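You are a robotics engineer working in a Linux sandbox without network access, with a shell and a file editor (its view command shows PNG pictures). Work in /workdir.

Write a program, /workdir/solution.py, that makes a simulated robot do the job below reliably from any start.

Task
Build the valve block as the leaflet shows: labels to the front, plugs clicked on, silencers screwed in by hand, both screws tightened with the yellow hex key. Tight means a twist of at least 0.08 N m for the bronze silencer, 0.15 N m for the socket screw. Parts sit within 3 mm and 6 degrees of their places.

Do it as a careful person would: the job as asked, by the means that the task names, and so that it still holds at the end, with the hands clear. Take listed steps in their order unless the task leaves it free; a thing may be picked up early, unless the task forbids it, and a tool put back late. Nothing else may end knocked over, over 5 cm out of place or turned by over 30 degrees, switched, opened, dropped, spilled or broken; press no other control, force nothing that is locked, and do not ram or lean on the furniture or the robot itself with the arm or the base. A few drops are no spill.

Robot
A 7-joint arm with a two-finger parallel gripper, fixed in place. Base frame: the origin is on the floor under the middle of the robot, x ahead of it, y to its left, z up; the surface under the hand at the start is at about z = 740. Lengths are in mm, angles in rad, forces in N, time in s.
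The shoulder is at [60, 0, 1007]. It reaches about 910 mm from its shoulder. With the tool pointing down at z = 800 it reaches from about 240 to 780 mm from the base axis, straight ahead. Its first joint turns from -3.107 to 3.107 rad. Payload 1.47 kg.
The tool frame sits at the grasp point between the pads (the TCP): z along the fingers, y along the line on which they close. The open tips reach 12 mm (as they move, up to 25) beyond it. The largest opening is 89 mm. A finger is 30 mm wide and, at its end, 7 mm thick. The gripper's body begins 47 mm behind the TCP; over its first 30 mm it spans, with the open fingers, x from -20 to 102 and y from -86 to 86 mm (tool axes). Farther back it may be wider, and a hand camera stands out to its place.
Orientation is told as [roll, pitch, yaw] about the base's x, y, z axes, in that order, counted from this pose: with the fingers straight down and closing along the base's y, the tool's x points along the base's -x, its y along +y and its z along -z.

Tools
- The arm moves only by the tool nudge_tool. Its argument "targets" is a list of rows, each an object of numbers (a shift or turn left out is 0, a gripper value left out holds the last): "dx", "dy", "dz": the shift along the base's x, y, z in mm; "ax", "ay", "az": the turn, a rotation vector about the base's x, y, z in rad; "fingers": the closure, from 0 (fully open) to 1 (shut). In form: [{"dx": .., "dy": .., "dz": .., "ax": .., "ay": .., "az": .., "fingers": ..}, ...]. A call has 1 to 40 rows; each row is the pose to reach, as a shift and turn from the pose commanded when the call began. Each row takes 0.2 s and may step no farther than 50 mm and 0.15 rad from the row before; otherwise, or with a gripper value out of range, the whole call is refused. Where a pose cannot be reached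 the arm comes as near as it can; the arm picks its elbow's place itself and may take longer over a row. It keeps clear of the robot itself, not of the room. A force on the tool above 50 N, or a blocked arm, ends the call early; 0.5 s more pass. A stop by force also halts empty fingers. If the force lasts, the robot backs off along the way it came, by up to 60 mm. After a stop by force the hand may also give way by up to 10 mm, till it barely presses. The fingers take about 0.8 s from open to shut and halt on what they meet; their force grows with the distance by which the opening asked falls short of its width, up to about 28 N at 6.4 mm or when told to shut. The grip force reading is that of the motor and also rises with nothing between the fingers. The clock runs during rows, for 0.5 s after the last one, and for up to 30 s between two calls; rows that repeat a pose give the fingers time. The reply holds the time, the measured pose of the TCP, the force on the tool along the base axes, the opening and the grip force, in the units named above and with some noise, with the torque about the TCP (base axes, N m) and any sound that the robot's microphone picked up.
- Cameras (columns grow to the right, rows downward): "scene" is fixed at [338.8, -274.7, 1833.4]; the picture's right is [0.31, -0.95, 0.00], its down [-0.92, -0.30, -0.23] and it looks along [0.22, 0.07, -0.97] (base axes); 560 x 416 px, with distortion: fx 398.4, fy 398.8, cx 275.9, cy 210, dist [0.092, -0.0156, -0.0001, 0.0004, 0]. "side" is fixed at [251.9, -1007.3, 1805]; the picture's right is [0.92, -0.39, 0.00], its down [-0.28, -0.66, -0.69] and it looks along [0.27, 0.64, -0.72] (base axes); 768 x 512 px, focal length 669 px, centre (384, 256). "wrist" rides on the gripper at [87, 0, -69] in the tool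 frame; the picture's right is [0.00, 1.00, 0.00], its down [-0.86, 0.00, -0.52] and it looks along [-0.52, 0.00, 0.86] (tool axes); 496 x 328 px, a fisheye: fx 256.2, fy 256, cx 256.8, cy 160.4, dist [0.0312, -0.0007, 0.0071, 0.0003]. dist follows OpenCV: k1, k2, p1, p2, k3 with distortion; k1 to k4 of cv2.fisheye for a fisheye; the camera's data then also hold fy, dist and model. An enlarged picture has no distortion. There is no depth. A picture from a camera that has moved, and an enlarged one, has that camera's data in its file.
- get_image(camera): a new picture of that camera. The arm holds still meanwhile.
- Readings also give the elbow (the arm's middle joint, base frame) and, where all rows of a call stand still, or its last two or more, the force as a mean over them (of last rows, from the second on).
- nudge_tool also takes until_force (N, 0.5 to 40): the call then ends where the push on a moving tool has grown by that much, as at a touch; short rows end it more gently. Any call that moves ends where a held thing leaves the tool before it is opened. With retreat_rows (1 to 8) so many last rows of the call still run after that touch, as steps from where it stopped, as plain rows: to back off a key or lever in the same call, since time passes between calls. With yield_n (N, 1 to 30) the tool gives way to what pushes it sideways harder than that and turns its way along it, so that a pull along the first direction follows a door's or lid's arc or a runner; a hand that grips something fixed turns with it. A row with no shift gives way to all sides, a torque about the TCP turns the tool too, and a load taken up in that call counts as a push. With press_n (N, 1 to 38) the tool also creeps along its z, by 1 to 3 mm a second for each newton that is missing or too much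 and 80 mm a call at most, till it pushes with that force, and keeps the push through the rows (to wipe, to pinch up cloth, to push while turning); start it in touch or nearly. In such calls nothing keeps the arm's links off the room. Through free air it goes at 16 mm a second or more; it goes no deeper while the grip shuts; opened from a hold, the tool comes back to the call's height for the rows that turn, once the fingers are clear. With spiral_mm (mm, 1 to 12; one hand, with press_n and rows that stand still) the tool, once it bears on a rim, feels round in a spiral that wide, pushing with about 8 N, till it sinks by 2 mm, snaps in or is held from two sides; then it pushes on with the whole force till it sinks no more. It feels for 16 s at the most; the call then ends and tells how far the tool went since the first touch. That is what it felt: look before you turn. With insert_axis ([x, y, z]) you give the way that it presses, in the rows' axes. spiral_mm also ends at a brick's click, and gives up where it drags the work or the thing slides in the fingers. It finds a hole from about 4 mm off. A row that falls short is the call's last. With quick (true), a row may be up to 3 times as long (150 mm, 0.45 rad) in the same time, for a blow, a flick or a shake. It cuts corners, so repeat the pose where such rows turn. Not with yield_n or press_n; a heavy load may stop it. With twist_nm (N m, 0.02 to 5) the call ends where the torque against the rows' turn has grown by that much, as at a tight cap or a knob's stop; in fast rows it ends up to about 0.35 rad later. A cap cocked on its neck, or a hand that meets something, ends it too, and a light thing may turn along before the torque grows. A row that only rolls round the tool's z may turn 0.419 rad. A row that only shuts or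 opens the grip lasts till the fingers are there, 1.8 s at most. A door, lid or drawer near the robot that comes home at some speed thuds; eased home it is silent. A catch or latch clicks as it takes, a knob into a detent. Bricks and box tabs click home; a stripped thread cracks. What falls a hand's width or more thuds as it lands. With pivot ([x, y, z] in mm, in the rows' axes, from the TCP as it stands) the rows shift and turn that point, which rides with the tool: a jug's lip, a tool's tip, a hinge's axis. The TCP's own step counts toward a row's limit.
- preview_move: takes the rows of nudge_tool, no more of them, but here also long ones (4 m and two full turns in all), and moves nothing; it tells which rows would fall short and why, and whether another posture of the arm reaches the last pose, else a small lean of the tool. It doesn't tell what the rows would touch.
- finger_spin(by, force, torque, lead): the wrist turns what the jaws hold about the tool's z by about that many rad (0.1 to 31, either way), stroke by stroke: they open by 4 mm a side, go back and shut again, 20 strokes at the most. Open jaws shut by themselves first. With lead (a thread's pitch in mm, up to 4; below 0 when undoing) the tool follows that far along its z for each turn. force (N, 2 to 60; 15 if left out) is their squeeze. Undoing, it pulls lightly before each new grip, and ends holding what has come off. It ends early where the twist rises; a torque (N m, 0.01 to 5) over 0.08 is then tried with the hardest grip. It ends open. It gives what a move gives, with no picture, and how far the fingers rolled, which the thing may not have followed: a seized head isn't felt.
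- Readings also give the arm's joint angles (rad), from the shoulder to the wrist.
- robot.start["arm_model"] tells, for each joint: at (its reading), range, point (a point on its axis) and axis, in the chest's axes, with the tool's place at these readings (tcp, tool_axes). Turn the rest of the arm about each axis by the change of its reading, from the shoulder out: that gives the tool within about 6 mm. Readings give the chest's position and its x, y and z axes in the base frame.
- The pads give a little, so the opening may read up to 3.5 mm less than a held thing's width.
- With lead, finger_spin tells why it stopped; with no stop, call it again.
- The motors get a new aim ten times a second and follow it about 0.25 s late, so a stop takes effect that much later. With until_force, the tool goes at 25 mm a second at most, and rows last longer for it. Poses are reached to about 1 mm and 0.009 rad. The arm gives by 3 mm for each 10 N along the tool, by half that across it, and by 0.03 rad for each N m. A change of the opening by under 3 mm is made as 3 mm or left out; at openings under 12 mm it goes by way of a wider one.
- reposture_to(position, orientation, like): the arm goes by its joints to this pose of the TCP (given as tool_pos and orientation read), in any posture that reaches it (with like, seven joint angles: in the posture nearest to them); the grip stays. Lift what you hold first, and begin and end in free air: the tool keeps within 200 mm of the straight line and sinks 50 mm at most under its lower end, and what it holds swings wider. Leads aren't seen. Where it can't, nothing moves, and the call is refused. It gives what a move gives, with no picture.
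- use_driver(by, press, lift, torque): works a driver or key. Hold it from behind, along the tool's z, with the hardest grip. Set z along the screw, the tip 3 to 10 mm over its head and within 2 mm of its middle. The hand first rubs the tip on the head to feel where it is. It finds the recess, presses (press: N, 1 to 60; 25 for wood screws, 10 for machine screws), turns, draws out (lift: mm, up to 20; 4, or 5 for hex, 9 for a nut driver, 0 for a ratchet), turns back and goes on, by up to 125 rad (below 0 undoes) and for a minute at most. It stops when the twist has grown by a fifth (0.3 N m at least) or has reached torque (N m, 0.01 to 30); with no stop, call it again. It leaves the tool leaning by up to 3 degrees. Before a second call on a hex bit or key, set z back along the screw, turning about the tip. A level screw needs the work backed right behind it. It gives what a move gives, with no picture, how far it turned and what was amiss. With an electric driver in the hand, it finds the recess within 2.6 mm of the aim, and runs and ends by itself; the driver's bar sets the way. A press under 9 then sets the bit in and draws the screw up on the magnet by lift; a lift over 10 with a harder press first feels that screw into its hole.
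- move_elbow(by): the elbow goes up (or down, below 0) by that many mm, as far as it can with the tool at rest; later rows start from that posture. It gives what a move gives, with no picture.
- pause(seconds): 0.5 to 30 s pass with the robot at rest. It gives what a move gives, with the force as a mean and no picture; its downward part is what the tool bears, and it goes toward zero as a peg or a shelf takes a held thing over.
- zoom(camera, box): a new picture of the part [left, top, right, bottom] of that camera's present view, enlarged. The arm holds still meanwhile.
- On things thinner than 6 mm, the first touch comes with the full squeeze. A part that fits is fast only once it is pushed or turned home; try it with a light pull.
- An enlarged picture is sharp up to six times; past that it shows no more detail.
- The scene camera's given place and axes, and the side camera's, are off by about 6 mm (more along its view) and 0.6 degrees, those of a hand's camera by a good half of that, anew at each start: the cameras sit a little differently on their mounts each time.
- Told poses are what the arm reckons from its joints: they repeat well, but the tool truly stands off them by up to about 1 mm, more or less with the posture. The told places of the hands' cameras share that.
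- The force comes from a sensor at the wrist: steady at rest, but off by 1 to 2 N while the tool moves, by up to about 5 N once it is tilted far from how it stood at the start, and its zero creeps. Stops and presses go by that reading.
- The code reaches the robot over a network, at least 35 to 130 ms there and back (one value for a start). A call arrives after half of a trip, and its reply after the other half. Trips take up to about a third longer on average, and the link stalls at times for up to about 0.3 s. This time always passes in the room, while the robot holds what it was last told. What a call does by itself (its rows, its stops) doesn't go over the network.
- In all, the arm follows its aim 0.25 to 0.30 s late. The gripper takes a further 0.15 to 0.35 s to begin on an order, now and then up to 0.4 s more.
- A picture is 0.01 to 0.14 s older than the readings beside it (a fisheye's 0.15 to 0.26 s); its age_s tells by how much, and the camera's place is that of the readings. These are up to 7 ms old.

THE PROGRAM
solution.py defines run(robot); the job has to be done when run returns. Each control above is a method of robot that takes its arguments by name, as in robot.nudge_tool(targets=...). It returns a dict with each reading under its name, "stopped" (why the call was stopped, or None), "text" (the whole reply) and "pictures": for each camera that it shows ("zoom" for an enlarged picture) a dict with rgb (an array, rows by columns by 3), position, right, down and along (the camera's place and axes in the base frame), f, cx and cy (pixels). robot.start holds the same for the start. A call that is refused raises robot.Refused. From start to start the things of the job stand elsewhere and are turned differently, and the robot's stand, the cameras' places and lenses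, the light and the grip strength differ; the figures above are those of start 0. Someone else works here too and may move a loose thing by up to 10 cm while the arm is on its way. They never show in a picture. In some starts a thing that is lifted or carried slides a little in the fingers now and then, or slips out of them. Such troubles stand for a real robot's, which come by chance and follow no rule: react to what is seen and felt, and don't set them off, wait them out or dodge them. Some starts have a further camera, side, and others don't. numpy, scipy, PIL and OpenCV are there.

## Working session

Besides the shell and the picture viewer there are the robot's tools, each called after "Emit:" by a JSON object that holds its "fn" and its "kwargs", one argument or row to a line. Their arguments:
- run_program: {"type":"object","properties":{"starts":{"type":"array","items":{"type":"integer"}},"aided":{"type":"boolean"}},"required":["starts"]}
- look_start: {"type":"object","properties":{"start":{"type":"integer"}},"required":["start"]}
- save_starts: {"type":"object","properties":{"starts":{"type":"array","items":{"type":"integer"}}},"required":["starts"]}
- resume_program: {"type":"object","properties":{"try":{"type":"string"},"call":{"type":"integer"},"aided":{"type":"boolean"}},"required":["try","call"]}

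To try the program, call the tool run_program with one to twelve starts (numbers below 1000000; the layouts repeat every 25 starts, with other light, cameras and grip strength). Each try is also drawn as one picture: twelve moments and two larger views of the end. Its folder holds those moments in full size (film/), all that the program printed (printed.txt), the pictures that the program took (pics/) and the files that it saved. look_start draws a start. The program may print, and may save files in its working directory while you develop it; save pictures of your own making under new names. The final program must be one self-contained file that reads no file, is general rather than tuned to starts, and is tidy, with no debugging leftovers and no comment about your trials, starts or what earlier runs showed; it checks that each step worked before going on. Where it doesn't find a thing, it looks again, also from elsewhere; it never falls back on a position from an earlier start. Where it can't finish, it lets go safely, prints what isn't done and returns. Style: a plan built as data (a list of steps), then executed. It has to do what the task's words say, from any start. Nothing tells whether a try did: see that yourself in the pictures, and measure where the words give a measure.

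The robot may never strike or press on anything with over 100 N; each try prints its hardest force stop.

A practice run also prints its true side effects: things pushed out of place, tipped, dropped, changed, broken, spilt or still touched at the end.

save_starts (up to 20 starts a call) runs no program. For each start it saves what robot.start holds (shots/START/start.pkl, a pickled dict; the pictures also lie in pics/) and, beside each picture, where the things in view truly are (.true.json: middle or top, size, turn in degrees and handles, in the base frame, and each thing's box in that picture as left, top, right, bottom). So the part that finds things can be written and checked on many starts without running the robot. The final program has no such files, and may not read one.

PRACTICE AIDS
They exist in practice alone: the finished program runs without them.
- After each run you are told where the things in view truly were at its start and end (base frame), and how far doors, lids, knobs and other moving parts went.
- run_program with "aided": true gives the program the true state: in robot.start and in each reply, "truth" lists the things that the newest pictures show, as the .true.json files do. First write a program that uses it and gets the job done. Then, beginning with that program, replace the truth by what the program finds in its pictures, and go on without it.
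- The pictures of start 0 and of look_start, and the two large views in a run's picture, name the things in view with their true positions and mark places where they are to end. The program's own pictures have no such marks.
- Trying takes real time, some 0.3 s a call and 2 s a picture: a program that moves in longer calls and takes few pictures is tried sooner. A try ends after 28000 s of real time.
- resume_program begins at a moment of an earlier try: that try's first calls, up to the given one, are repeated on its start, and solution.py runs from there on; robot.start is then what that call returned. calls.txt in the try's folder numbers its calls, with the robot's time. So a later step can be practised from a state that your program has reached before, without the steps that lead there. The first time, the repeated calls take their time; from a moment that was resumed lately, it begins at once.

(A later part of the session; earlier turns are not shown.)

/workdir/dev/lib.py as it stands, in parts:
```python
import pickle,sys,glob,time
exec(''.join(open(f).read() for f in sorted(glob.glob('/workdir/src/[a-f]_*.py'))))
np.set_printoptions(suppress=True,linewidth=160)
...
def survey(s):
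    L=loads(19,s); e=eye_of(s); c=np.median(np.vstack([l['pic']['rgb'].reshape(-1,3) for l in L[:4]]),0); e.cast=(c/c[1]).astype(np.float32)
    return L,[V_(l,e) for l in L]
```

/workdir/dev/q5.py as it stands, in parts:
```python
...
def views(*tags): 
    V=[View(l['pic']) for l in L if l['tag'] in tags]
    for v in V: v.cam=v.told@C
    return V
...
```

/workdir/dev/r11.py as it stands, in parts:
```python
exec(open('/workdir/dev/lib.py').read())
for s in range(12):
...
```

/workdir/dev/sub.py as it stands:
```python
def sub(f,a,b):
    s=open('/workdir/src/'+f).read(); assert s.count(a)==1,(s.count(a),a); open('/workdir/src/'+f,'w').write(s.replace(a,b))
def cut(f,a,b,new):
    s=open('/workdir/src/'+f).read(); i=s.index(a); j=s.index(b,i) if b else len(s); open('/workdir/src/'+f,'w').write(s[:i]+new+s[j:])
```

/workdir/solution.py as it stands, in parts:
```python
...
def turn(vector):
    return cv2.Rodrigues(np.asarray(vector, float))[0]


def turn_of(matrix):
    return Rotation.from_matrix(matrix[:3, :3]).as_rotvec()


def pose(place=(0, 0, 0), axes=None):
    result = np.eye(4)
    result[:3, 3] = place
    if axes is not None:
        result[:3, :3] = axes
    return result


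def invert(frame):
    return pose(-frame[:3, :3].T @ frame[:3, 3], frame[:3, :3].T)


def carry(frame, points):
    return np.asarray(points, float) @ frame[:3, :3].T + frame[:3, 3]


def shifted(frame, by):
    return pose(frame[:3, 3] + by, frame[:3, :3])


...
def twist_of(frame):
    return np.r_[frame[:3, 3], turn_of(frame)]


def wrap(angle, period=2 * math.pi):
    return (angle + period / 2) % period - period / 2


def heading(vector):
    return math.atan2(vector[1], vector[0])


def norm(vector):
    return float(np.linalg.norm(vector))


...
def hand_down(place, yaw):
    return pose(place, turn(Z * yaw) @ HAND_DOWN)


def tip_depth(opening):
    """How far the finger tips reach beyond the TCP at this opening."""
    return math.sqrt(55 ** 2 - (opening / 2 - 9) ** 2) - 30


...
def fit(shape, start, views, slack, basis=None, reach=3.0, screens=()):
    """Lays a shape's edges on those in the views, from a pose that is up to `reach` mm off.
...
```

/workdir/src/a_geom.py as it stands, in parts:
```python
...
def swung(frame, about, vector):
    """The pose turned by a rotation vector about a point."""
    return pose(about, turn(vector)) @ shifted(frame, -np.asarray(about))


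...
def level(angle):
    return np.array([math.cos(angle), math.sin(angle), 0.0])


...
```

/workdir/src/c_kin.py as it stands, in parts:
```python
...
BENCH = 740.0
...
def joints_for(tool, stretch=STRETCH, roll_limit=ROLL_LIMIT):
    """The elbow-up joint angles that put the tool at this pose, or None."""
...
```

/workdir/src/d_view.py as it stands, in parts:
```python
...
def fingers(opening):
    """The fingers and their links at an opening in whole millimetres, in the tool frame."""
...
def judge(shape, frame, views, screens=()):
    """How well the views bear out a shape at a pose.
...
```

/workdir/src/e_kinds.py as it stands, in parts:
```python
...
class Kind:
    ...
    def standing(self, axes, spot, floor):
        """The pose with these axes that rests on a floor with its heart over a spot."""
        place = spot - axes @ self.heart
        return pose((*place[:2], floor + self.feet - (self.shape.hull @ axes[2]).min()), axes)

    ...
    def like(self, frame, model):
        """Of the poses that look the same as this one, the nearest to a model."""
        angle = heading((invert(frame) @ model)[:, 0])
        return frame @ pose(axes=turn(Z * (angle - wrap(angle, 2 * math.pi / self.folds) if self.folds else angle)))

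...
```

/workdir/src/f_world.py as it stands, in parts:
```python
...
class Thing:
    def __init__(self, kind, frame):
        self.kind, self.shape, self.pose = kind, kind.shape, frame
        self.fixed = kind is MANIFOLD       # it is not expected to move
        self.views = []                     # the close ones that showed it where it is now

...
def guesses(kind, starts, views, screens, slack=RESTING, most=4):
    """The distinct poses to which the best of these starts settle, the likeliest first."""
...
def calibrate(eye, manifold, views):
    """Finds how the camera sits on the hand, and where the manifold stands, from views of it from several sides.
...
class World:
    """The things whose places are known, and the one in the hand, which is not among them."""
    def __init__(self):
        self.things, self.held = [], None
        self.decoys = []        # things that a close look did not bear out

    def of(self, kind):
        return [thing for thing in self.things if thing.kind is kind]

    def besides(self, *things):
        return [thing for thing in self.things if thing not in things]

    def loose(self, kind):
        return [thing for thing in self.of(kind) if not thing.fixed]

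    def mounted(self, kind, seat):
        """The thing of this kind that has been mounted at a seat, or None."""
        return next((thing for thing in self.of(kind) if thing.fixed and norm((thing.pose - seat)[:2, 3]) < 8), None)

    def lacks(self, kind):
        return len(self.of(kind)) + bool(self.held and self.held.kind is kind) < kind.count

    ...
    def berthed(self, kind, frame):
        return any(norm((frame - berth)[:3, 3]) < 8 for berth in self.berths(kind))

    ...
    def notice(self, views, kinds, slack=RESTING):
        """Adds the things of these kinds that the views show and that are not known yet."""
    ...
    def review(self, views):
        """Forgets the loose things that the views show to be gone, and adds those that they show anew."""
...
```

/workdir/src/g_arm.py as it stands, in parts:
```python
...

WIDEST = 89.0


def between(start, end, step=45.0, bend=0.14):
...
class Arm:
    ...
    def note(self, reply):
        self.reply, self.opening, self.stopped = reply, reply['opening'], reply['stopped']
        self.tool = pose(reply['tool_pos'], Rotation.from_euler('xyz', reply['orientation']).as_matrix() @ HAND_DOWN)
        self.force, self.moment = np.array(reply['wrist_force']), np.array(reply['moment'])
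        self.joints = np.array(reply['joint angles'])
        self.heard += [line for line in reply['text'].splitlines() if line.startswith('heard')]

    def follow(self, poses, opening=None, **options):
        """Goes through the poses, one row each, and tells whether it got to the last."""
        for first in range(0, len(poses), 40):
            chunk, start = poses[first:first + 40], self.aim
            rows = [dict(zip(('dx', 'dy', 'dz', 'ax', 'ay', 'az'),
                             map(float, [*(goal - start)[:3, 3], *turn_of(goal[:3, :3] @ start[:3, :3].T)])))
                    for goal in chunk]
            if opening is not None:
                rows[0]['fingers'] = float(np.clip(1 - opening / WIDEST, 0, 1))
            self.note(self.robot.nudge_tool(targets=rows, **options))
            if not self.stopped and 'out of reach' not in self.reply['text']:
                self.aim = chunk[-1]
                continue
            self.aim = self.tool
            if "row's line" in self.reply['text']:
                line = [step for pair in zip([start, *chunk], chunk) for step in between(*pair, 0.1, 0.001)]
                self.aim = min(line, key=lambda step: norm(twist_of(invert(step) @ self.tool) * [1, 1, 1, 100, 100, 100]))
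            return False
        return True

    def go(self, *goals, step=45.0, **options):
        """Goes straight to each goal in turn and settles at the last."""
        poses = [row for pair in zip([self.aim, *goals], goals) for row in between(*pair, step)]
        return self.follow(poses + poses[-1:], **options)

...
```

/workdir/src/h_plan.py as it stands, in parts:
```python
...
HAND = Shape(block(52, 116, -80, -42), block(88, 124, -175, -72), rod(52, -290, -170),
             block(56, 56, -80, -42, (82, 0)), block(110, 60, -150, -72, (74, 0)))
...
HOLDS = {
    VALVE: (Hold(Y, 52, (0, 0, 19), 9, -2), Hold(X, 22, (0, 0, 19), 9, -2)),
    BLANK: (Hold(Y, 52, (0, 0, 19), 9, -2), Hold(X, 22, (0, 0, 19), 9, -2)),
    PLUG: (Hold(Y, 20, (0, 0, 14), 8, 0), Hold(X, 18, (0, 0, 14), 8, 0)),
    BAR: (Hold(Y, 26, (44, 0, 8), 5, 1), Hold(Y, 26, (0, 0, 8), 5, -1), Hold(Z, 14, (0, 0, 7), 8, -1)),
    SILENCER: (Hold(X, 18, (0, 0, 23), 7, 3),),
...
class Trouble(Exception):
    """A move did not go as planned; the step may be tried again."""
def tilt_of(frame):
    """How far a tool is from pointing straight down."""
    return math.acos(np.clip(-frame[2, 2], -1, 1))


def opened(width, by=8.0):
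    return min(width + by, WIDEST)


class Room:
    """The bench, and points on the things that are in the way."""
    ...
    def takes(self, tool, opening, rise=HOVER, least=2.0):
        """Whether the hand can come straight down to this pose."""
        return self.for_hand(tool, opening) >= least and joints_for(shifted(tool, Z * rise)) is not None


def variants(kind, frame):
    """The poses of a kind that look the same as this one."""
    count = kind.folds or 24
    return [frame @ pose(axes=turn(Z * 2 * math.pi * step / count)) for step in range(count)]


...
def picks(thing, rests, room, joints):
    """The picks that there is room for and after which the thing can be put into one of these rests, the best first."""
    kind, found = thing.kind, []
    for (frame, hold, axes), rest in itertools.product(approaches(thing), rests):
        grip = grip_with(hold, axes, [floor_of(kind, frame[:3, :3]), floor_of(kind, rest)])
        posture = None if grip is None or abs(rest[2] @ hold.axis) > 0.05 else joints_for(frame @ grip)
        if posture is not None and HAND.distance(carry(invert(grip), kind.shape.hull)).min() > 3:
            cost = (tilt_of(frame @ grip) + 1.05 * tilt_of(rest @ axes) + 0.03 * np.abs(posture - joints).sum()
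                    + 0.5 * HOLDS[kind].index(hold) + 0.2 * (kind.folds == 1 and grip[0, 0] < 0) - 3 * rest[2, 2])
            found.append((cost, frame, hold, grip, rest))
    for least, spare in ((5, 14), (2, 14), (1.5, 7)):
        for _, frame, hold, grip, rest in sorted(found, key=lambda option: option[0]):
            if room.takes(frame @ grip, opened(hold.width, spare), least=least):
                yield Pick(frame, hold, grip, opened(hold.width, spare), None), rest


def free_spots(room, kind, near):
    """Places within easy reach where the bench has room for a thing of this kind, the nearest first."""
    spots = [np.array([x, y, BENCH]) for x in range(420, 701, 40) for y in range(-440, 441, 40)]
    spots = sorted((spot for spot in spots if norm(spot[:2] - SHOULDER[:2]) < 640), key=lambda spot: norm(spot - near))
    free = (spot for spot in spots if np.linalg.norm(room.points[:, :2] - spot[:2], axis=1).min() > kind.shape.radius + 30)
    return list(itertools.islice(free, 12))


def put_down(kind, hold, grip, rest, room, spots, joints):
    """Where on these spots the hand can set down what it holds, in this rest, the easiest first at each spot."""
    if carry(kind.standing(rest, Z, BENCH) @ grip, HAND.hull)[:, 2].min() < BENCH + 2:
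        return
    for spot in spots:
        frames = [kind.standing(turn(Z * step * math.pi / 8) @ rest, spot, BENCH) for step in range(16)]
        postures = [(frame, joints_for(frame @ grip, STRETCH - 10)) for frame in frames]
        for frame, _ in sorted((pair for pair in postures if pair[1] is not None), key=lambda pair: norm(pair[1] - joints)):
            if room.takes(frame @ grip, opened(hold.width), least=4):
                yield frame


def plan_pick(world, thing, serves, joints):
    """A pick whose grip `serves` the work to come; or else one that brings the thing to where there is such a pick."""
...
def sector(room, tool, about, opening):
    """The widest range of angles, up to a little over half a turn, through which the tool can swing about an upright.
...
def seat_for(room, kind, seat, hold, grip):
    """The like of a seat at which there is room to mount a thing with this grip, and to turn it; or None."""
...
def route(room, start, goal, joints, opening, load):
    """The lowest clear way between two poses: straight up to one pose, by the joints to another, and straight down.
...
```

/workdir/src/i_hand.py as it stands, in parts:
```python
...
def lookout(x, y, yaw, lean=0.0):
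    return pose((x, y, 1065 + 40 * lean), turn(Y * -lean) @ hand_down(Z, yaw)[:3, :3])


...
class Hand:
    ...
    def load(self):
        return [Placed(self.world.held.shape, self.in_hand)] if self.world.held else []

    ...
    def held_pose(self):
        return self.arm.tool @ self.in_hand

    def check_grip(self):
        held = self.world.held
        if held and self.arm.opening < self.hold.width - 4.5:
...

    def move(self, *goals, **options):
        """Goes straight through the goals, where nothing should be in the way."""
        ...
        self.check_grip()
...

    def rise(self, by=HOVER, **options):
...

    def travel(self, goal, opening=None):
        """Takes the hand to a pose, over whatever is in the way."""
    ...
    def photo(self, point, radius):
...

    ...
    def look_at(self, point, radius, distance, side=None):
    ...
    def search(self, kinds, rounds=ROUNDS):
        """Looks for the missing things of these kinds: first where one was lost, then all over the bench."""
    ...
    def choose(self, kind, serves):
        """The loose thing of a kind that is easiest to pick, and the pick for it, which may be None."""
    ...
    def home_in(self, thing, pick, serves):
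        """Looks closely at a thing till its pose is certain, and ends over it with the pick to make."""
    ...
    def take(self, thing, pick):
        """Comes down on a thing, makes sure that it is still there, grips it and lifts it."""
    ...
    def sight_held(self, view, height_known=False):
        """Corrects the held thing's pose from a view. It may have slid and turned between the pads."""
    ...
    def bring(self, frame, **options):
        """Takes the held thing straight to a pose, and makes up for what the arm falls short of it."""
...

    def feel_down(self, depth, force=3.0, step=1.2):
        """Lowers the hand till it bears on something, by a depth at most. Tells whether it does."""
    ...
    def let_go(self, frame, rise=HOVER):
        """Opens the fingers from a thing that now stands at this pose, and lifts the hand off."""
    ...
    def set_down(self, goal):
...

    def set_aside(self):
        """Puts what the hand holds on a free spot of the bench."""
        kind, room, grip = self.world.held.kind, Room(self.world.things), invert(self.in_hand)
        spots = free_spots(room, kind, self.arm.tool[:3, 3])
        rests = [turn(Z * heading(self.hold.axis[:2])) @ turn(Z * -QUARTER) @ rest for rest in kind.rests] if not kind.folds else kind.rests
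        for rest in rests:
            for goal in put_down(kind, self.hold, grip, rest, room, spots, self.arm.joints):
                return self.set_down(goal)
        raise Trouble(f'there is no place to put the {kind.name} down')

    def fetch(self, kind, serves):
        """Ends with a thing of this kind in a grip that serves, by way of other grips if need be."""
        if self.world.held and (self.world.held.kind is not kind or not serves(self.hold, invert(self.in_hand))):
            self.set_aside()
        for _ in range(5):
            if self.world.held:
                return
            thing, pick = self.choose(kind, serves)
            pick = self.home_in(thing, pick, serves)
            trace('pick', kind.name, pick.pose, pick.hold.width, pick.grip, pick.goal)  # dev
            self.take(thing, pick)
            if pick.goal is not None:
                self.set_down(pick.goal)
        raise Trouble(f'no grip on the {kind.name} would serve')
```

```bash
cd /workdir && cat > /tmp/ed2.py <<'EOF'
exec(open('/workdir/dev/sub.py').read())
cut('i_hand.py', '    def set_aside(self):', None, '\n')
s=open('/workdir/src/i_hand.py').read().rstrip()+'\n\n\n'; open('/workdir/src/i_hand.py','w').write(s)
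sub('f_world.py', '''        self.decoys = [] ''', '''        self.lost_at = None     # where a thing went missing that has not been looked for yet
        self.decoys = [] ''')
sub('f_world.py', '''        self.views = []                     # the close''', '''        self.failures = 0                   # of tries to pick it
        self.views = []                     # the close''')
sub('h_plan.py', '''    if carry(kind.standing(rest, Z, BENCH) @ grip, HAND.hull)[:, 2].min() < BENCH + 2:
        return
''', '''    hull = np.vstack([HAND.hull, fingers(round(opened(hold.width))).hull])
    if carry(kind.standing(rest, Z, BENCH) @ grip, hull)[:, 2].min() < BENCH + 0.5:
        return
''')
sub('g_arm.py', "WIDEST = 89.0\n", "WIDEST = 89.0\nLEVER = np.array([1, 1, 1, 100, 100, 100])      # weighs a pose's turn against its shift\n")
sub('g_arm.py', "* [1, 1, 1, 100, 100, 100]))", "* LEVER))")
EOF
python3 /tmp/ed2.py
cat > src/j_work.py <<'EOF'
# ---------------------------------------------------------------- fitting the parts

# How a thing goes into its seat. Heights over the seat: where to stop and look, where it stops if it misses, and under
# which it has entered. Then how far to the front to feel for the rim, the spacing of the tries, and the push home.
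Way = namedtuple('Way', 'hover rim entry aside spacing push')
WAYS = {
    SILENCER: Way(32, 7, 5.6, -5, 1.5, 0),
    VALVE: Way(44, 7, 3, 3.5, 1.3, 8),
    BLANK: Way(44, 7, 3, 3.5, 1.3, 8),
    PLUG: Way(30, 7, 3.5, 3.5, 0.9, 25),
    BAR: Way(34, 4.5, 2, 4, 1.4, 6),
    SCREW: Way(34, 17, 10, 0, 2.5, 0),
    KEY: Way(18, 4.8, 1.6, 4.5, 1.6, 0),
}
INTO_STAND = Way(58, 44, 30, 0, 1.8, 0)
TRIES = [0 * X] + [reach * level(step * math.pi / 3 + twisted) for reach, twisted in ((1, 0), (1.73, HALF / 6), (2, 0))
                   for step in (0, 3, 1, 4, 2, 5)]
LOCAL = (2, 2, 0.1, 0.002, 0.002, 0.01)         # the slack of a mounted thing, seen from a new posture of the arm

# A thread's pitch, how deep the fingers take its head, and the twist (N m) to which it is tightened.
Thread = namedtuple('Thread', 'pitch bite twist')
THREADS = {SILENCER: Thread(1.3, 8, 0.14), SCREW: Thread(1.25, 6.5, 0.28)}
SOCKET_FLOOR = 3.2      # over the underside of a screw's head
HEXAGON = math.pi / 3


class Fitter(Hand):
    """Carries out the steps of the plan. Each can be begun anew after it has raised Trouble."""

    def __init__(self, robot):
        super().__init__(robot)
        self.key_home = None        # the key's pose in its holder's frame

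    def seat(self, place):
        return self.world.of(MANIFOLD)[0].pose @ pose(place)

    def sight(self, base, seat, height_known):
        """From one picture, corrects the held thing's pose, and gives the seat as it lies on its base."""
        held = self.world.held
        middle = (carry(self.held_pose, held.kind.heart if held.kind is BAR else Z * 10) + seat[:3, 3]) / 2
        view = self.photo(middle, 0.7 * held.shape.radius + 28)
        screens = [*self.world.besides(base), Placed(held.shape, self.held_pose)]
        frame = fit(base.shape, base.pose, [view], LOCAL, pose(seat[:3, 3]), 2.5, screens)
        trace('base', base.kind.name, (frame @ invert(base.pose) @ seat - seat)[:3, 3], judge(base.shape, frame, [view], screens))  # dev
        self.sight_held(view, height_known)
        return frame @ invert(base.pose) @ seat

    def height_over(self, seat):
        return self.held_pose[2, 3] - seat[2, 3]

    def approach(self, base, seat, way):
        """Brings the held thing over its seat, and finds how low it hangs by a touch on the rim."""
        self.travel(shifted(seat, Z * way.hover) @ invert(self.in_hand))
        seen = self.sight(base, seat, False)
        beside = shifted(seen, self.seat(Z)[:3, 1] * -way.aside)
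        self.bring(shifted(beside, Z * way.hover))
        if self.arm.go(shifted(self.arm.aim, Z * (way.rim + 4 - way.hover)), step=4, until_force=4) and way.aside:
            if not self.feel_down(12):
                self.rise()
                raise Trouble(f'the {self.world.held.kind.name} did not touch its seat')
        self.check_grip()
        trace('rim', self.height_over(seat) - way.rim, self.arm.stopped)  # dev
        if way.aside:
            self.in_hand = invert(self.arm.tool) @ shifted(self.held_pose, Z * (way.rim - self.height_over(seat)))
            self.rise(3)

    def enter(self, base, seat, way):
        """Tries the held thing at its seat and then round it, till it goes in. Gives the seat as seen."""
        seen, aside = self.sight(base, seat, bool(way.aside)), self.arm.tool[:3, 1]
        for spot in TRIES:
            self.bring(shifted(seen, Z * (way.rim + 2.5) + way.spacing * (spot[0] * np.cross(aside, Z) + spot[1] * aside)))
            self.feel_down(way.rim + 6)
            if self.world.held.kind is KEY and way is not INTO_STAND:
                self.seek_hexagon(seen, way)
            trace('tap', spot * way.spacing, (self.held_pose - seen)[:3, 3], self.arm.force)  # dev
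            if self.height_over(seat) < way.entry:
                return seen
            self.rise(max(way.rim + 2.5 - self.height_over(seat), 2))
        self.rise()
        raise Trouble(f'the {self.world.held.kind.name} does not go into its seat')

    def seek_hexagon(self, seat, way):
        """Turns the key, bearing lightly, till it drops into the socket or a sixth of a turn has gone by."""
        start = shifted(self.arm.aim, Z * -2.5)
        for angle in (0.3, 0.6, 0.9, 1.2):
            if self.height_over(seat) < way.entry:
                return
            self.arm.go(swung(start, seat[:3, 3], Z * -angle), twist_nm=0.12)
            if self.arm.force[2] < 2.5:
                self.feel_down(way.rim)
                start[2, 3] = self.arm.aim[2, 3] - 2.5

    def put_away(self):
        """Puts what the hand holds back into a holder, or else on a free spot of the bench."""
        world, kind, grip = self.world, self.world.held.kind, invert(self.in_hand)
        room, holder = Room(world.things), world.of(STAND if kind is KEY else TRAY)
        berths = [berth for berth in world.berths(kind) if all(norm((berth - thing.pose)[:3, 3]) > 15 for thing in world.besides(*holder))]
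        seats = [holder[0].pose @ self.key_home] if kind is KEY and berths else [each for berth in berths for each in variants(kind, berth)]
        for seat in sorted(seats, key=lambda seat: norm(turn_of(invert(seat) @ self.held_pose))):
            if room.takes(seat @ grip, opened(self.hold.width), least=1.5):
                way = INTO_STAND if kind is KEY else WAYS[kind]._replace(aside=0)
                self.approach(holder[0], seat, way)
                return self.let_go(self.enter(holder[0], seat, way))
        spots = free_spots(room, kind, self.arm.tool[:3, 3])
        for rest in (frame[:3, :3] for rest in kind.rests for frame in variants(kind, pose(axes=rest))):
            if abs(rest[2] @ self.hold.axis) < 0.05:
                for goal in put_down(kind, self.hold, grip, rest, room, spots, self.arm.joints):
                    return self.set_down(goal)
        raise Trouble(f'there is no place to put the {kind.name} down')

    def fetch(self, kind, seat):
        """Ends with a thing of this kind in a grip that suits a seat. Gives the like of the seat to go for."""
        def suited(hold, grip):
            return seat_for(Room([thing for thing in self.world.things if thing.fixed or thing.kind is not kind]), kind, seat, hold, grip)

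        def serves(hold, grip):
            return suited(hold, grip) is not None

        held = self.world.held
        if held and (held.kind is not kind or held.failures >= 1 or not serves(self.hold, invert(self.in_hand))):
            self.put_away()
        for _ in range(5):
            if self.world.held and serves(self.hold, invert(self.in_hand)):
                return suited(self.hold, invert(self.in_hand))
            if self.world.held:
                self.put_away()
            thing, pick = self.choose(kind, serves)
            pick = self.home_in(thing, pick, serves)
            trace('pick', kind.name, pick.pose, pick.hold.width, pick.grip, pick.goal)  # dev
            if kind is KEY and self.key_home is None and self.world.of(STAND):
                stand = self.world.of(STAND)[0].pose
                self.key_home = pose(Z * -44, turn(Z * heading((invert(stand) @ pick.pose)[:, 0])))
            thing.failures = 0
            self.take(thing, pick)
            if pick.goal is not None:
                self.set_down(pick.goal)
        raise Trouble(f'no grip on the {kind.name} would serve')

    def twist_about(self, axis):
        """The twist with which the work holds back a clockwise turn."""
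        return (self.arm.moment + np.cross((self.arm.tool[:3, 3] - axis) / 1000, self.arm.force))[2]

    def wind(self, axis, angle, goal, step):
        """Turns clockwise about an upright by an angle at most. Gives how far it went and whether the twist came."""
        arm, start, unloaded = self.arm, self.arm.aim, self.twist_about(axis)
        gone = wary = 0.0
        while gone < angle - 0.02:
            ahead = min(gone + 0.035, angle) if gone < wary else angle
            angles = [*np.linspace(gone, ahead, math.ceil((ahead - gone) / step) + 1)[1:], ahead]
            arrived = arm.follow([swung(start, axis, Z * -each) for each in angles], twist_nm=0.07 if gone >= wary else 0.3)
            self.check_grip()
            gone += wrap(-turn_of(arm.aim[:3, :3] @ start[:3, :3].T)[2] - ahead) + ahead - gone if not arrived else ahead - gone
            felt = self.twist_about(axis) - unloaded
            trace('wind', gone, felt, arm.force, arm.stopped)  # dev
            if felt > goal:
                arm.go(swung(arm.aim, axis, Z * 0.05))
                return gone, True
            if not arrived or felt > 0.05:
                wary = gone + 0.2
        return gone, False

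    def swing(self, axis, angle):
        """Turns the hand, which is clear of the work, about an upright."""
        start = self.arm.aim
        rows = [swung(start, axis, Z * each) for each in np.linspace(0, angle, math.ceil(abs(angle) / 0.28) + 1)]
        if not self.arm.follow(rows[1:] + rows[-1:], quick=True):
            self.check_grip()
            raise Trouble(f'the hand did not turn: {self.arm.stopped}')

    def measure(self, thing, seat, slack, view=None):
        """Where a picture shows a thing that should be on a seat, in the seat's frame; None if it is not there."""
        view = view or self.photo(carry(seat, thing.shape.middle), thing.shape.radius + 22)
        manifold, screens = self.world.of(MANIFOLD)[0], self.world.besides(thing)
        drift = fit(manifold.shape, manifold.pose, [view], LOCAL, pose(seat[:3, 3]), 2.5, self.world.besides(manifold)) @ invert(manifold.pose)
        frame = fit(thing.shape, drift @ thing.pose, [view], slack, screens=screens)
        proof = judge(thing.shape, frame, [view], screens)
        trace('measured', thing.kind.name, (drift @ seat - seat)[:3, 3], twist_of(invert(drift @ seat) @ thing.kind.like(frame, seat)), proof)  # dev
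        return invert(drift @ seat) @ thing.kind.like(frame, seat) if proof.paint > 0.6 and proof.edges > 0.5 else None

    def mount(self, kind, place, on):
        """Puts a part on its seat, pushes it home or starts its thread, and checks that it is there."""
        world, way, nominal = self.world, WAYS[kind], self.seat(place)
        if world.mounted(kind, nominal):
            return
        seat = self.fetch(kind, nominal)
        base = min((thing for thing in world.of(on) if thing.fixed), key=lambda thing: norm((thing.pose - seat)[:3, 3]))
        world.held.failures += 0.5
        self.arm.heard = []
        self.approach(base, seat, way)
        seen = self.enter(base, seat, way)
        if way.push:
            self.feel_down(way.push / 2 + 4, way.push, 0.8)
        height = self.height_over(seat)
        trace('home', height, self.arm.heard)  # dev
        if kind in THREADS:
            high, low = sector(Room(world.things), self.arm.aim, seen[:3, 3], opened(self.hold.width))
            self.move(shifted(self.arm.aim, Z * -1.2))
            height -= self.wind(seen[:3, 3], min(high - low, 3.0), THREADS[kind].twist, 0.14)[0] * THREADS[kind].pitch / math.tau
        thing = self.let_go(shifted(nominal, Z * height * (kind in THREADS)), 40)
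        found = self.measure(thing, thing.pose, (1, 1, 0.5, 0.01, 0.01, 0.03))
        if found is None or kind.gap(found, np.eye(4)) > 2.8:
            raise Trouble(f'the {kind.name} is not on its seat')
        thing.fixed, thing.clicked = True, bool(self.arm.heard)

    def press_home(self, kind, place):
        """Presses on a plug with the shut fingers if it has not been heard to click."""
        seat = self.seat(place)
        plug, top = self.world.mounted(kind, seat), kind.shape.hull[:, 2].max()
        if not plug.clicked:
            self.arm.heard = []
            self.travel(hand_down(carry(seat, Z * (top + tip_depth(0) + 8)), heading(seat[:, 0]) + HALF), 0)
            self.feel_down(30, 28, 1)
            self.rise()
            trace('pressed', self.arm.heard)  # dev
            found = self.measure(plug, seat, (0.5, 0.5, 1, 0.01, 0.01, 0.03))
            if not self.arm.heard and (found is None or found[2, 3] > 0.8):
                raise Trouble(f'the {kind.name} has not clicked on')

    def turn_by_hand(self, kind, place, proud):
        """Turns a threaded part with the fingers: till it is tight, or only till it stands `proud` mm over its seat."""
        seat, thread, hold = self.seat(place), THREADS[kind], HOLDS[kind][0]
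        thing, opening = self.world.mounted(kind, seat), opened(hold.width)
        over = kind.shape.hull[:, 2].max() - thread.bite + tip_depth(hold.width)
        room = Room(self.world.besides(thing))
        high, low = sector(room, hand_down(seat[:3, 3] + Z * (over + proud), 0), seat[:3, 3], opening)
        for _ in range(4):
            self.travel(hand_down(thing.pose[:3, 3] + Z * (over + 25), high), opening)
            view = self.photo(thing.middle, 40)
            found = self.measure(thing, seat, (0.3, 0.3, 3, 0.003, 0.003, 0.01), view)
            if found is None:
                thing.fixed = False
                raise Trouble(f'the {kind.name} is not in its thread')
            thing.pose = shifted(seat, Z * found[2, 3])
            if proud and found[2, 3] < proud + 0.8:
                return
            axis = fit(kind.shape, thing.pose, [view], LOCAL, reach=2, screens=self.world.besides(thing))[:3, 3]
            self.move(hand_down(axis + Z * over, high), step=5, until_force=5)
            to_go = (found[2, 3] - (proud or -1.2)) / thread.pitch * math.tau
            while to_go > 0.3:
                self.arm.grip(0)
                if abs(self.arm.opening - hold.width) > 3:
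                    raise Trouble(f'the fingers missed the {kind.name}')
                gone, tight = self.wind(axis, min(high - low, to_go), thread.twist / 2 if proud else thread.twist, 0.14 if proud else 0.1)
                self.arm.grip(opening)
                to_go -= gone
                thing.pose = shifted(seat, Z * max(thing.pose[2, 3] - seat[2, 3] - gone * thread.pitch / math.tau, 0))
                if tight:
                    self.rise(25)
                    return self.check_tight(thing, seat)
                if to_go > 0.3:
                    self.swing(axis, gone)
                    self.move(hand_down(np.r_[axis[:2], thing.pose[2, 3] + over], high))
            self.rise(25)
        raise Trouble(f'the {kind.name} does not run down')

    def check_tight(self, thing, seat):
        found = self.measure(thing, seat, (0.3, 0.3, 3, 0.003, 0.003, 0.01))
        if found is None or found[2, 3] > 1.8:
            raise Trouble(f'the {thing.kind.name} has stuck short of its seat')
        thing.pose = seat

    def tighten_with_key(self, kind, place):
        """Turns a screw with the key, stroke by stroke, till it is tight."""
        seat, thread, way = self.seat(place), THREADS[kind], WAYS[KEY]
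        screw = self.world.mounted(kind, seat)
        socket = first = self.fetch(KEY, shifted(screw.pose, Z * SOCKET_FLOOR))
        high, low = sector(Room(self.world.things), socket @ invert(self.in_hand), socket[:3, 3], self.hold.width)
        self.approach(screw, socket, way)
        for _ in range(12):
            axis = self.enter(screw, socket, way)[:3, 3]
            used = wrap(heading(first[:, 0]) - heading(self.held_pose[:, 0]))
            gone, tight = self.wind(axis, high - low - used, thread.twist, 0.1)
            screw.pose = shifted(seat, Z * max(screw.pose[2, 3] - seat[2, 3] - gone * thread.pitch / math.tau, 0))
            if not tight:
                self.move(swung(self.arm.aim, axis, Z * 0.04))
            self.rise(way.rim + 4)
            if tight:
                self.rise(12)
                return self.check_tight(screw, seat)
            back = HEXAGON * math.floor((used + gone) / HEXAGON)
            self.swing(axis, back)
            socket = pose(screw.pose[:3, 3] + Z * SOCKET_FLOOR, turn(Z * heading(self.held_pose[:, 0])))
        raise Trouble(f'the {kind.name} does not get tight')

    def return_key(self):
        """Puts the key back into its holder, turned as it was."""
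        stand = self.world.of(STAND)
        if not stand:
            self.search([STAND])
        if self.world.held:
            self.put_away()
        keys = self.world.of(KEY)
        if not keys or not self.world.berthed(KEY, keys[0].pose):
            raise Trouble('the key is not in its holder')

    def inspect(self):
        """Looks at the finished block from both ends, and leaves the hand clear of it."""
        manifold = self.world.of(MANIFOLD)[0]
        for x, side in ((-55, HALF + 0.5), (55, -0.5)):
            view = self.look_at(carry(manifold.pose, (x, 0, 30)), 90, 200, heading(manifold.pose[:, 0]) + side)
            for thing in self.world.things:
                if thing.fixed and thing.kind in WAYS and carry(invert(manifold.pose), thing.middle)[0] * x >= -1:
                    found = self.measure(thing, thing.pose, (1.5, 1.5, 0.5, 0.01, 0.01, 0.03), view)
                    if found is None or thing.kind.gap(found, np.eye(4)) > 3:
                        raise Trouble(f'a {thing.kind.name} is not on its seat')
        self.withdraw()

    def withdraw(self):
        self.travel(lookout(520, 0, math.copysign(QUARTER, -self.arm.tool[1, 0])))

    def leave(self):
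        """Puts down what the hand holds, as well as can be, and takes the hand away."""
        for action in (self.put_away, self.lower_and_open, self.withdraw):
            try:
                if self.world.held or action == self.withdraw:
                    action()
            except (Trouble, self.arm.robot.Refused):
                pass

    def lower_and_open(self):
        spots = free_spots(Room(self.world.things), self.world.held.kind, self.arm.tool[:3, 3])
        if spots:
            self.travel(hand_down(spots[0] + Z * 160, QUARTER))
        self.feel_down(self.arm.aim[2, 3] - BENCH, 4, 4)
        self.let_go(self.held_pose)


EOF
cat > src/k_run.py <<'EOF'
# ---------------------------------------------------------------- the job

Step = namedtuple('Step', 'words skill details')
PLAN = [Step('find the parts', Fitter.look_round, ())]
for end, port in zip(('left', 'right'), PORTS):
    PLAN += [Step(f'start the {end} silencer in its port', Fitter.mount, (SILENCER, (*port, 0), MANIFOLD)),
             Step(f'screw the {end} silencer tight by hand', Fitter.turn_by_hand, (SILENCER, (*port, 0), 0))]
for number, x in enumerate(STATIONS[:3], 1):
    PLAN += [Step(f'put a valve on station {number}', Fitter.mount, (VALVE, (x, 0, 0), MANIFOLD))]
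PLAN += [Step('put the blanking block on station 4', Fitter.mount, (BLANK, (STATIONS[3], 0, 0), MANIFOLD))]
for number, x in enumerate(STATIONS[:3], 1):
    PLAN += [Step(f'put a plug on valve {number}', Fitter.mount, (PLUG, (x, 14, 34), VALVE)),
             Step(f'see that plug {number} has clicked on', Fitter.press_home, (PLUG, (x, 14, 34)))]
PLAN += [Step('lay the clamp bar on its posts', Fitter.mount, (BAR, (0, -12, 34), MANIFOLD))]
for end, post in zip(('left', 'right'), POSTS):
    PLAN += [Step(f'start the {end} screw in its post', Fitter.mount, (SCREW, (*post, 48), BAR)),
             Step(f'run the {end} screw down', Fitter.turn_by_hand, (SCREW, (*post, 48), 1.5))]
for end, post in zip(('left', 'right'), POSTS):
    PLAN += [Step(f'tighten the {end} screw with the key', Fitter.tighten_with_key, (SCREW, (*post, 48)))]
PLAN += [Step('put the key back', Fitter.return_key, ()), Step('check the finished block', Fitter.inspect, ())]
ATTEMPTS = 8


def carry_out(fitter, step):
    for _ in range(ATTEMPTS):
        try:
            step.skill(fitter, *step.details)
            return True
        except (Trouble, fitter.arm.robot.Refused) as trouble:
            print(f'{step.words}: {trouble}')
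    return False


def run(robot):
    fitter = Fitter(robot)
    for number, step in enumerate(PLAN):
        if not carry_out(fitter, step):
            fitter.leave()
            print('Not done:', '; '.join(rest.words for rest in PLAN[number:]))
            return
    print('The valve block is built.')
EOF
cat > dev/harness.py <<'EOF'


# ================================================================ dev harness
import builtins, pickle, copyreg, os, time, traceback, glob
np.set_printoptions(suppress=True, linewidth=250, precision=2)
class Dev:
    calls = 0; t = 0.0; log = open('log.txt', 'w'); views = []; fitter = None
def _fmt(a):
    if isinstance(a, np.ndarray) and a.shape == (4, 4):
        return '<%s yaw %.2f zz %.2f>' % (np.round(a[:3, 3], 1), heading(a[:, 0]), a[2, 2])
    if isinstance(a, Proof): return 'P(a%d s%.2f p%.2f e%.2f m%d)' % a
    if isinstance(a, (float, np.floating)): return '%.3f' % a
    if isinstance(a, np.ndarray) and a.shape == (6,): return '%s%s' % (np.round(a[:3], 2), np.array2string(a[3:], precision=3))
    if isinstance(a, str): return a.split(';')[0][:110] if a.startswith('stopped') else a
    return str(a)
def trace(*args):
    if args[0] == 'view':
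        v, f = args[1], Dev.fitter
        Dev.views.append(dict(call=Dev.calls, tool=v.tool, opening=f.arm.opening, f=v.focal, cx=v.centre[0], cy=v.centre[1], mount=f.eye.mount, cast=f.eye.cast,
                              things=[(t.kind.name, t.pose, t.fixed) for t in f.world.things], held=f.world.held and (f.world.held.kind.name, f.in_hand), truth=Dev.truth))
        pickle.dump(Dev.views, open('views.pkl', 'wb')); return
    builtins.print('%4d %6.1f' % (Dev.calls, Dev.t), *map(_fmt, args), file=Dev.log, flush=True)
def print(*args):
    builtins.print('[%d]' % Dev.calls, *args); trace('!!', *args)
class Counted:
    def __init__(self, robot): self._r = robot; self.start = robot.start; self.Refused = robot.Refused; Dev.truth = None
    def __getattr__(self, name):
        def call(**k):
            try: r = getattr(self._r, name)(**k)
            except self._r.Refused as e: trace('REFUSED', name, str(e)[:200]); raise
            Dev.calls += 1; Dev.t = r.get('time') or Dev.t; Dev.truth = r.get('truth')
            for l in r['text'].splitlines():
                if l.startswith('heard') or 'out of reach' in l or 'passed its limit' in l or 'left the' in l or 'short' in l: trace('>>', l[:200])
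            return r
        return call
def _state(f):
    th = lambda t: t and dict(t.__dict__, kind=t.kind.name, shape=None, views=[])
    return dict(things=[th(t) for t in f.world.things], held=th(f.world.held), mount=f.eye.mount, cast=f.eye.cast, lens={k: v for k, v in f.eye.lens.items()},
                arm={k: v for k, v in f.arm.__dict__.items() if k not in ('robot', 'reply')}, hold=f.hold and f.world.held and [h is f.hold for h in HOLDS[f.world.held.kind]].index(True),
                rest={k: v for k, v in f.__dict__.items() if k not in ('arm', 'world', 'eye', 'hold')}, calls=Dev.calls)
def _restore(robot, s):
    def th(d):
        k = next(k for k in KINDS if k.name == d['kind']); t = Thing(k, d['pose']); t.__dict__.update(d, kind=k, shape=k.shape); return t
    robot.start = dict(robot.start, pictures={'wrist': s['lens']}, **{'opening': 0, 'stopped': None, 'tool_pos': [0, 0, 0], 'orientation': [0, 0, 0], 'wrist_force': [0] * 3, 'moment': [0] * 3, 'joint angles': [0] * 7})
    f = Fitter(robot); f.__dict__.update(s['rest']); f.arm.__dict__.update(s['arm']); f.eye.mount, f.eye.cast = s['mount'], s['cast']
    f.world.things = [th(d) for d in s['things']]; f.world.held = s['held'] and th(s['held'])
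    f.hold = f.world.held and HOLDS[f.world.held.kind][s['hold']]; Dev.calls = s['calls']
    return f
def run(robot):
    robot = Counted(robot); first = 0
    if RESUME:
        first = RESUME[1]; fitter = _restore(robot, pickle.load(open('/workdir/runs/%s/state%02d.pkl' % RESUME, 'rb')))
    else: fitter = Fitter(robot)
    Dev.fitter = fitter
    try:
        for number, step in list(enumerate(PLAN))[first:LAST]:
            pickle.dump(_state(fitter), open('state%02d.pkl' % number, 'wb')); trace('==== step', number, step.words, 'cpu %.0f' % time.process_time())
            if number in SKIP: continue
            if not carry_out(fitter, step):
                fitter.leave(); print('Not done from step', number, step.words); return
        pickle.dump(_state(fitter), open('state%02d.pkl' % (number + 1), 'wb')); print('done')
    except Exception:
        trace(traceback.format_exc()); raise
EOF
cat > dev/build.py <<'EOF'
"""build.py [prod] | [last=N] [resume=RUN:STEP] [skip=a,b]"""
import sys,glob,subprocess
a=dict(x.split('=') if '=' in x else (x,1) for x in sys.argv[1:])
s=''.join(open(f).read() for f in sorted(glob.glob('/workdir/src/*.py')))
if 'prod' in a:
    s=''.join(l for l in s.splitlines(True) if not l.rstrip().endswith('# dev')); assert 'trace' not in s
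else:
    r=a.get('resume'); r=r and (r.split(':')[0],int(r.split(':')[1]))
    s+='\nRESUME, LAST, SKIP = %r, %s, (%s)\n'%(r,a.get('last'),a['skip']+',' if 'skip' in a else '')+open('/workdir/dev/harness.py').read()
    if r:
        import pickle; print('resume at call',pickle.load(open('/workdir/runs/%s/state%02d.pkl'%r,'rb'))['calls'])
open(a.get('out','/workdir/solution.py'),'w').write(s); compile(s,'s','exec'); print(len(s.splitlines()),'lines')
EOF
python3 - <<'EOF'
exec(open('/workdir/dev/sub.py').read())
sub('f_world.py', '''        self.failures = 0 ''', '''        self.clicked = False                # it was heard to snap home
        self.failures = 0 ''')
s=open('/workdir/dev/lib.py').read()
s=s.replace("exec(''.join(open(f).read() for f in sorted(glob.glob('/workdir/src/[a-f]_*.py'))))","def trace(*a): pass\nexec(''.join(open(f).read() for f in sorted(glob.glob('/workdir/src/*.py'))))")
open('/workdir/dev/lib.py','w').write(s)
EOF
python3 dev/build.py last=3 && python3 -m pyflakes solution.py 2>&1 | head
```

```text
1793 lines
python3.13: No module named pyflakes
```

```bash
cd /workdir && cat > dev/w1.py <<'EOF'
exec(open('/workdir/dev/lib.py').read())
for s in map(int,sys.argv[1:]):
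    t=time.time()
    L,V=survey(s); W=World(); W.notice([V[8]]+V[2:6],(LEAFLET,MANIFOLD,STAND,KEY),LOOSE); (m,),(l,)=W.of(MANIFOLD),W.of(LEAFLET)
    e=V[0].eye
    r=calibrate(e,m,[v for v in V if judge(m.shape,m.pose,[v]).shown>.6])
    l.pose=guesses(LEAFLET,[LEAFLET.standing(l.pose[:3,:3],l.middle,BENCH)],[V[8]]+V[2:6],(),most=1)[0].pose; l.fixed=True
    W.things=[m,l]; W.review(V[2:6])
    print(s,round(r,2),'man',m.pose[:3,3].round(),'leaf',l.pose[:3,3].round(),round(heading(l.pose[:,0]),2),'lacks',[k.name for k in KINDS if W.lacks(k)],round(time.time()-t))
    pickle.dump([(t.kind.name,t.pose,t.fixed) for t in W.things],open(f'/tmp/world{s}.pkl','wb'))
EOF
(OMP_NUM_THREADS=1 python3 dev/w1.py 0 1 2 3 4 5 > /tmp/a.txt 2>&1 &) ; OMP_NUM_THREADS=1 python3 dev/w1.py 6 7 8 9 10 11; sleep 8; cat /tmp/a.txt
```

```text
6 0.43 man [ 640. -130.  776.] leaf [ 773. -170.  743.] -1.84 lacks [] 25
7 0.32 man [640.  20. 776.] leaf [793. 144. 745.] -1.47 lacks [] 21
8 0.29 man [640. -78. 776.] leaf [ 793. -151.  741.] -1.44 lacks [] 21
9 0.32 man [640. -30. 776.] leaf [805.  70. 744.] -1.71 lacks [] 21
10 0.37 man [ 640. -130.  776.] leaf [ 763. -227.  741.] -1.54 lacks [] 26
11 0.37 man [640. -81. 776.] leaf [803. -49. 741.] -1.49 lacks [] 23
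```

```bash
cd /workdir && cat /tmp/a.txt; cat > dev/w2.py <<'EOF'
exec(open('/workdir/dev/lib.py').read())
K={k.name:k for k in KINDS}
def world(s):
    W=World()
    for n,p,f in pickle.load(open(f'/tmp/world{s}.pkl','rb')):
        t=Thing(K[n],p); t.fixed=f; W.things.append(t)
    return W
if __name__=='__main__':
  for s in map(int,sys.argv[1:]):
    W=world(s); M=W.of(MANIFOLD)[0].pose; q=joints_for(lookout(600,10,QUARTER)); line=[]
    for st in PLAN:
        if st.skill is Fitter.mount: kind,place=st.details[:2]
        elif st.skill is Fitter.tighten_with_key: kind,place=KEY,np.array(st.details[1])+Z*4.7
        else: continue
        seat=M@pose(place); t0=time.time()
        suited=lambda h,g: seat_for(Room([t for t in W.things if t.fixed or t.kind is not kind]),kind,seat,h,g)
        serves=lambda h,g: suited(h,g) is not None
        plans=[(t,plan_pick(W,t,serves,q)) for t in W.loose(kind)]
        t,p=min(plans,key=lambda pl:(pl[1] is None,bool(pl[1]) and pl[1].goal is not None))
        d='NONE(%s zz%.1f)'%(t.middle.round(),t.pose[2,2]) if p is None else 'w%d t%.2f%s'%(p.hold.width,tilt_of(p.pose@p.grip),'' if p.goal is None else ' R')
        if p and p.goal is None:
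            a=shifted(p.pose@p.grip,Z*55); b=shifted(suited(p.hold,p.grip),Z*WAYS[kind].hover)@p.grip
            if joints_for(b) is None: d+=' UNREACH'
            else:
                r=route(Room(W.besides(t)),a,b,joints_for(a),p.hold.width,[Placed(kind.shape,invert(p.grip))])
                d+=' NOROUTE' if r is None else ' +%d'%(r[0][2,3]-a[2,3])
        line.append('%s:%s %.0fs'%(kind.name[:3],d,time.time()-t0))
        if kind is not KEY: t.pose=seat; t.fixed=True
    print(s,' | '.join(line))
EOF
(OMP_NUM_THREADS=1 python3 dev/w2.py 0 1 2 3 4 5 > /tmp/a.txt 2>&1 &) ; OMP_NUM_THREADS=1 python3 dev/w2.py 6 7 8 9 10 11; sleep 15; cat /tmp/a.txt
```

```text
0 0.31 man [ 640. -180.  776.] leaf [ 802. -257.  745.] -1.52 lacks [] 23
1 0.31 man [640. -80. 776.] leaf [782. -27. 744.] -1.68 lacks [] 24
2 0.36 man [640.  20. 776.] leaf [803. -74. 742.] -1.51 lacks [] 21
3 0.5 man [ 640. -130.  776.] leaf [785. -16. 742.] -1.6 lacks [] 25
4 0.37 man [640. -79. 776.] leaf [ 790. -144.  742.] -1.6 lacks [] 28
5 1.18 man [ 639. -177.  776.] leaf [ 815. -119.  742.] -1.52 lacks [] 25
Traceback (most recent call last):
  File "/workdir/dev/w2.py", line 18, in <module>
    plans=[(t,plan_pick(W,t,serves,q)) for t in W.loose(kind)]
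              ~~~~~~~~~^^^^^^^^^^^^^^
  File "<string>", line 1025, in plan_pick
  File "<string>", line 1018, in direct
  File "<string>", line 984, in picks
ValueError: The truth value of an array with more than one element is ambiguous. Use a.any() or a.all()Traceback (most recent call last):
  File "/workdir/dev/w2.py", line 18, in <module>
    plans=[(t,plan_pick(W,t,serves,q)) for t in W.loose(kind)]
              ~~~~~~~~~^^^^^^^^^^^^^^
  File "<string>", line 1025, in plan_pick
  File "<string>", line 1018, in direct
  File "<string>", line 984, in picks
ValueError: The truth value of an array with more than one element is ambiguous. Use a.any() or a.all()
```

```bash
cd /workdir && python3 - <<'EOF'
exec(open('/workdir/dev/sub.py').read())
sub('h_plan.py', "0.5 * HOLDS[kind].index(hold)", "0.5 * (hold is not HOLDS[kind][0])")
EOF
(OMP_NUM_THREADS=1 python3 dev/w2.py 0 1 2 3 4 5 > /tmp/a.txt 2>&1 &) ; OMP_NUM_THREADS=1 python3 dev/w2.py 6 7 8 9 10 11; sleep 15; cat /tmp/a.txt
```

```text
6 sil:w18 t0.00 +24 1s | sil:w18 t0.00 +24 1s | val:w52 t0.00 +44 0s | val:w52 t0.00 +44 0s | val:w52 t0.00 +44 0s | bla:w52 t0.00 +44 0s | plu:w20 t0.00 +0 1s | plu:w20 t0.35 R 1s | plu:w20 t1.22 R 0s | cla:w26 t0.00 +66 1s | scr:NONE([ 453. -442.  761.] zz1.0) 4s | scr:NONE([ 472. -405.  761.] zz1.0) 2s | hex:w76 t0.00 +58 1s | hex:w76 t0.00 +14 1s
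7 sil:w18 t0.00 +0 2s | sil:w18 t0.09 +46 3s | val:w52 t0.00 +44 0s | val:w52 t0.00 +44 1s | val:w52 t0.00 +44 0s | bla:w52 t0.17 +44 0s | plu:w20 t0.00 +0 1s | plu:NONE([545. 165. 749.] zz-0.0) 0s | plu:NONE([730. 361. 750.] zz0.0) 0s | cla:w26 t0.00 +66 1s | scr:NONE([ 516. -294.  761.] zz1.0) 7s | scr:NONE([ 506. -254.  761.] zz1.0) 3s | hex:w76 t0.00 +58 1s | hex:w76 t0.00 +14 1s
8 sil:w18 t0.00 +0 2s | sil:w18 t0.00 +0 1s | val:w52 t0.00 +44 2s | val:w22 t0.17 R 1s | val:w22 t0.18 R 0s | bla:w52 t0.00 +44 1s | plu:w20 t0.00 +0 2s | plu:w20 t0.00 +65 1s | plu:NONE([528. 211. 750.] zz-0.0) 1s | cla:w26 t0.00 +66 2s | scr:NONE([ 579. -400.  761.] zz1.0) 4s | scr:NONE([ 568. -440.  761.] zz1.0) 1s | hex:w76 t0.09 +36 1s | hex:w76 t0.09 +14 2s
9 sil:w18 t0.00 +24 2s | sil:w18 t0.00 +0 1s | val:w52 t0.00 +44 1s | val:w52 t0.00 +44 1s | val:w22 t0.26 R 0s | bla:w52 t0.00 +44 0s | plu:w20 t0.00 +0 1s | plu:w20 t0.00 +65 1s | plu:w20 t0.35 R 1s | cla:w26 t0.00 +66 1s | scr:NONE([ 609. -361.  761.] zz1.0) 7s | scr:NONE([ 585. -327.  761.] zz1.0) 4s | hex:w76 t0.00 +36 2s | hex:w76 t0.00 +14 1s
10 sil:w18 t0.00 +25 2s | sil:w18 t0.00 +0 2s | val:w52 t0.00 +44 4s | val:w52 t0.35 R 3s | val:w22 t0.17 R 3s | bla:w52 t0.00 +44 0s | plu:w18 t0.35 R 1s | plu:NONE([686. 212. 750.] zz0.0) 1s | plu:NONE([725.  45. 753.] zz-1.0) 0s | cla:w26 t0.00 +66 1s | scr:NONE([ 522. -407.  762.] zz1.0) 6s | scr:NONE([ 534. -447.  762.] zz1.0) 4s | hex:w76 t0.00 +36 1s | hex:w76 t0.00 +14 1s
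11 sil:w18 t0.00 +24 1s | sil:w18 t0.00 +0 1s | val:w52 t0.00 +44 1s | val:w52 t0.00 +44 1s | val:w22 t0.35 R 0s | bla:w52 t0.00 +44 0s | plu:w20 t0.00 +0 1s | plu:w20 t0.35 R 1s | plu:w20 t1.13 R 0s | cla:w26 t0.00 +66 1s | scr:NONE([ 599. -305.  761.] zz1.0) 5s | scr:NONE([ 575. -271.  761.] zz1.0) 3s | hex:w76 t0.35 +36 1s | hex:w76 t0.35 +14 1s
0 sil:w18 t0.00 +25 2s | sil:w18 t0.00 +0 1s | val:w52 t0.09 +44 1s | val:w52 t0.00 +44 0s | val:w52 t0.09 +44 0s | bla:w52 t0.00 +44 0s | plu:w20 t0.00 +0 1s | plu:w20 t0.35 R 1s | plu:NONE([535.  90. 749.] zz-0.0) 0s | cla:w26 t0.00 +66 1s | scr:NONE([ 538. -505.  762.] zz1.0) 7s | scr:NONE([ 530. -546.  762.] zz1.0) 1s | hex:w16 t0.44 +58 1s | hex:w16 t0.44 +58 1s
1 sil:w18 t0.00 +24 2s | sil:w18 t0.00 +0 1s | val:w52 t0.00 +44 1s | val:w52 t0.00 +44 0s | val:w52 t0.00 +44 0s | bla:w52 t0.00 +44 0s | plu:w20 t1.22 R 1s | plu:NONE([724. 285. 750.] zz0.0) 1s | plu:NONE([539.  40. 749.] zz0.0) 1s | cla:w26 t0.00 +66 1s | scr:NONE([ 505. -398.  761.] zz1.0) 5s | scr:NONE([ 493. -438.  761.] zz1.0) 1s | hex:w76 t0.00 +36 1s | hex:w76 t0.00 +14 1s
2 sil:w18 t0.00 +24 1s | sil:w18 t0.00 +0 1s | val:w52 t0.00 +44 1s | val:w52 t0.00 +44 1s | val:w52 t0.26 R 1s | bla:w52 t0.00 +44 1s | plu:w20 t0.00 +0 1s | plu:NONE([523. 205. 749.] zz-0.0) 1s | plu:NONE([667. 222. 750.] zz0.0) 0s | cla:w26 t0.00 +66 1s | scr:NONE([ 606. -314.  761.] zz1.0) 5s | scr:NONE([ 596. -274.  761.] zz1.0) 3s | hex:w76 t0.00 +58 1s | hex:w76 t0.00 +14 1s
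3 sil:w18 t0.00 +24 1s | sil:w18 t0.00 +0 1s | val:w52 t0.00 +44 1s | val:w52 t0.00 +44 1s | val:w52 t0.00 +44 0s | bla:w52 t0.00 +44 0s | plu:w20 t0.35 R 1s | plu:w20 t0.35 R 1s | plu:NONE([519. -11. 750.] zz-0.0) 0s | cla:w26 t0.00 +66 1s | scr:NONE([ 594. -479.  761.] zz1.0) 6s | scr:NONE([ 571. -444.  761.] zz1.0) 3s | hex:w76 t0.26 +58 1s | hex:w76 t0.26 +14 1s
4 sil:w18 t0.00 +24 2s | sil:w18 t0.00 +0 1s | val:w52 t0.09 +44 1s | val:w52 t0.00 +44 0s | val:w52 t0.00 +44 0s | bla:w52 t0.00 +44 0s | plu:w18 t0.44 R 1s | plu:w20 t1.22 R 1s | plu:NONE([701. 171. 749.] zz0.0) 0s | cla:w26 t0.00 +66 1s | scr:NONE([ 606. -315.  761.] zz1.0) 4s | scr:NONE([ 582. -281.  761.] zz1.0) 4s | hex:w76 t0.09 +36 1s | hex:w76 t0.09 +14 1s
5 sil:w18 t0.00 +24 1s | sil:w18 t0.00 +0 1s | val:w52 t0.00 +44 1s | val:w52 t0.00 +44 0s | val:w52 t0.00 +44 0s | bla:w52 t0.17 +44 0s | plu:w20 t0.00 +0 1s | plu:w20 t0.35 R 2s | plu:w20 t0.35 R 0s | cla:w26 t0.00 +66 1s | scr:NONE([ 518. -488.  761.] zz1.0) 3s | scr:NONE([ 535. -450.  761.] zz1.0) 1s | hex:w76 t0.26 +36 1s | hex:w76 t0.26 +14 1s
```

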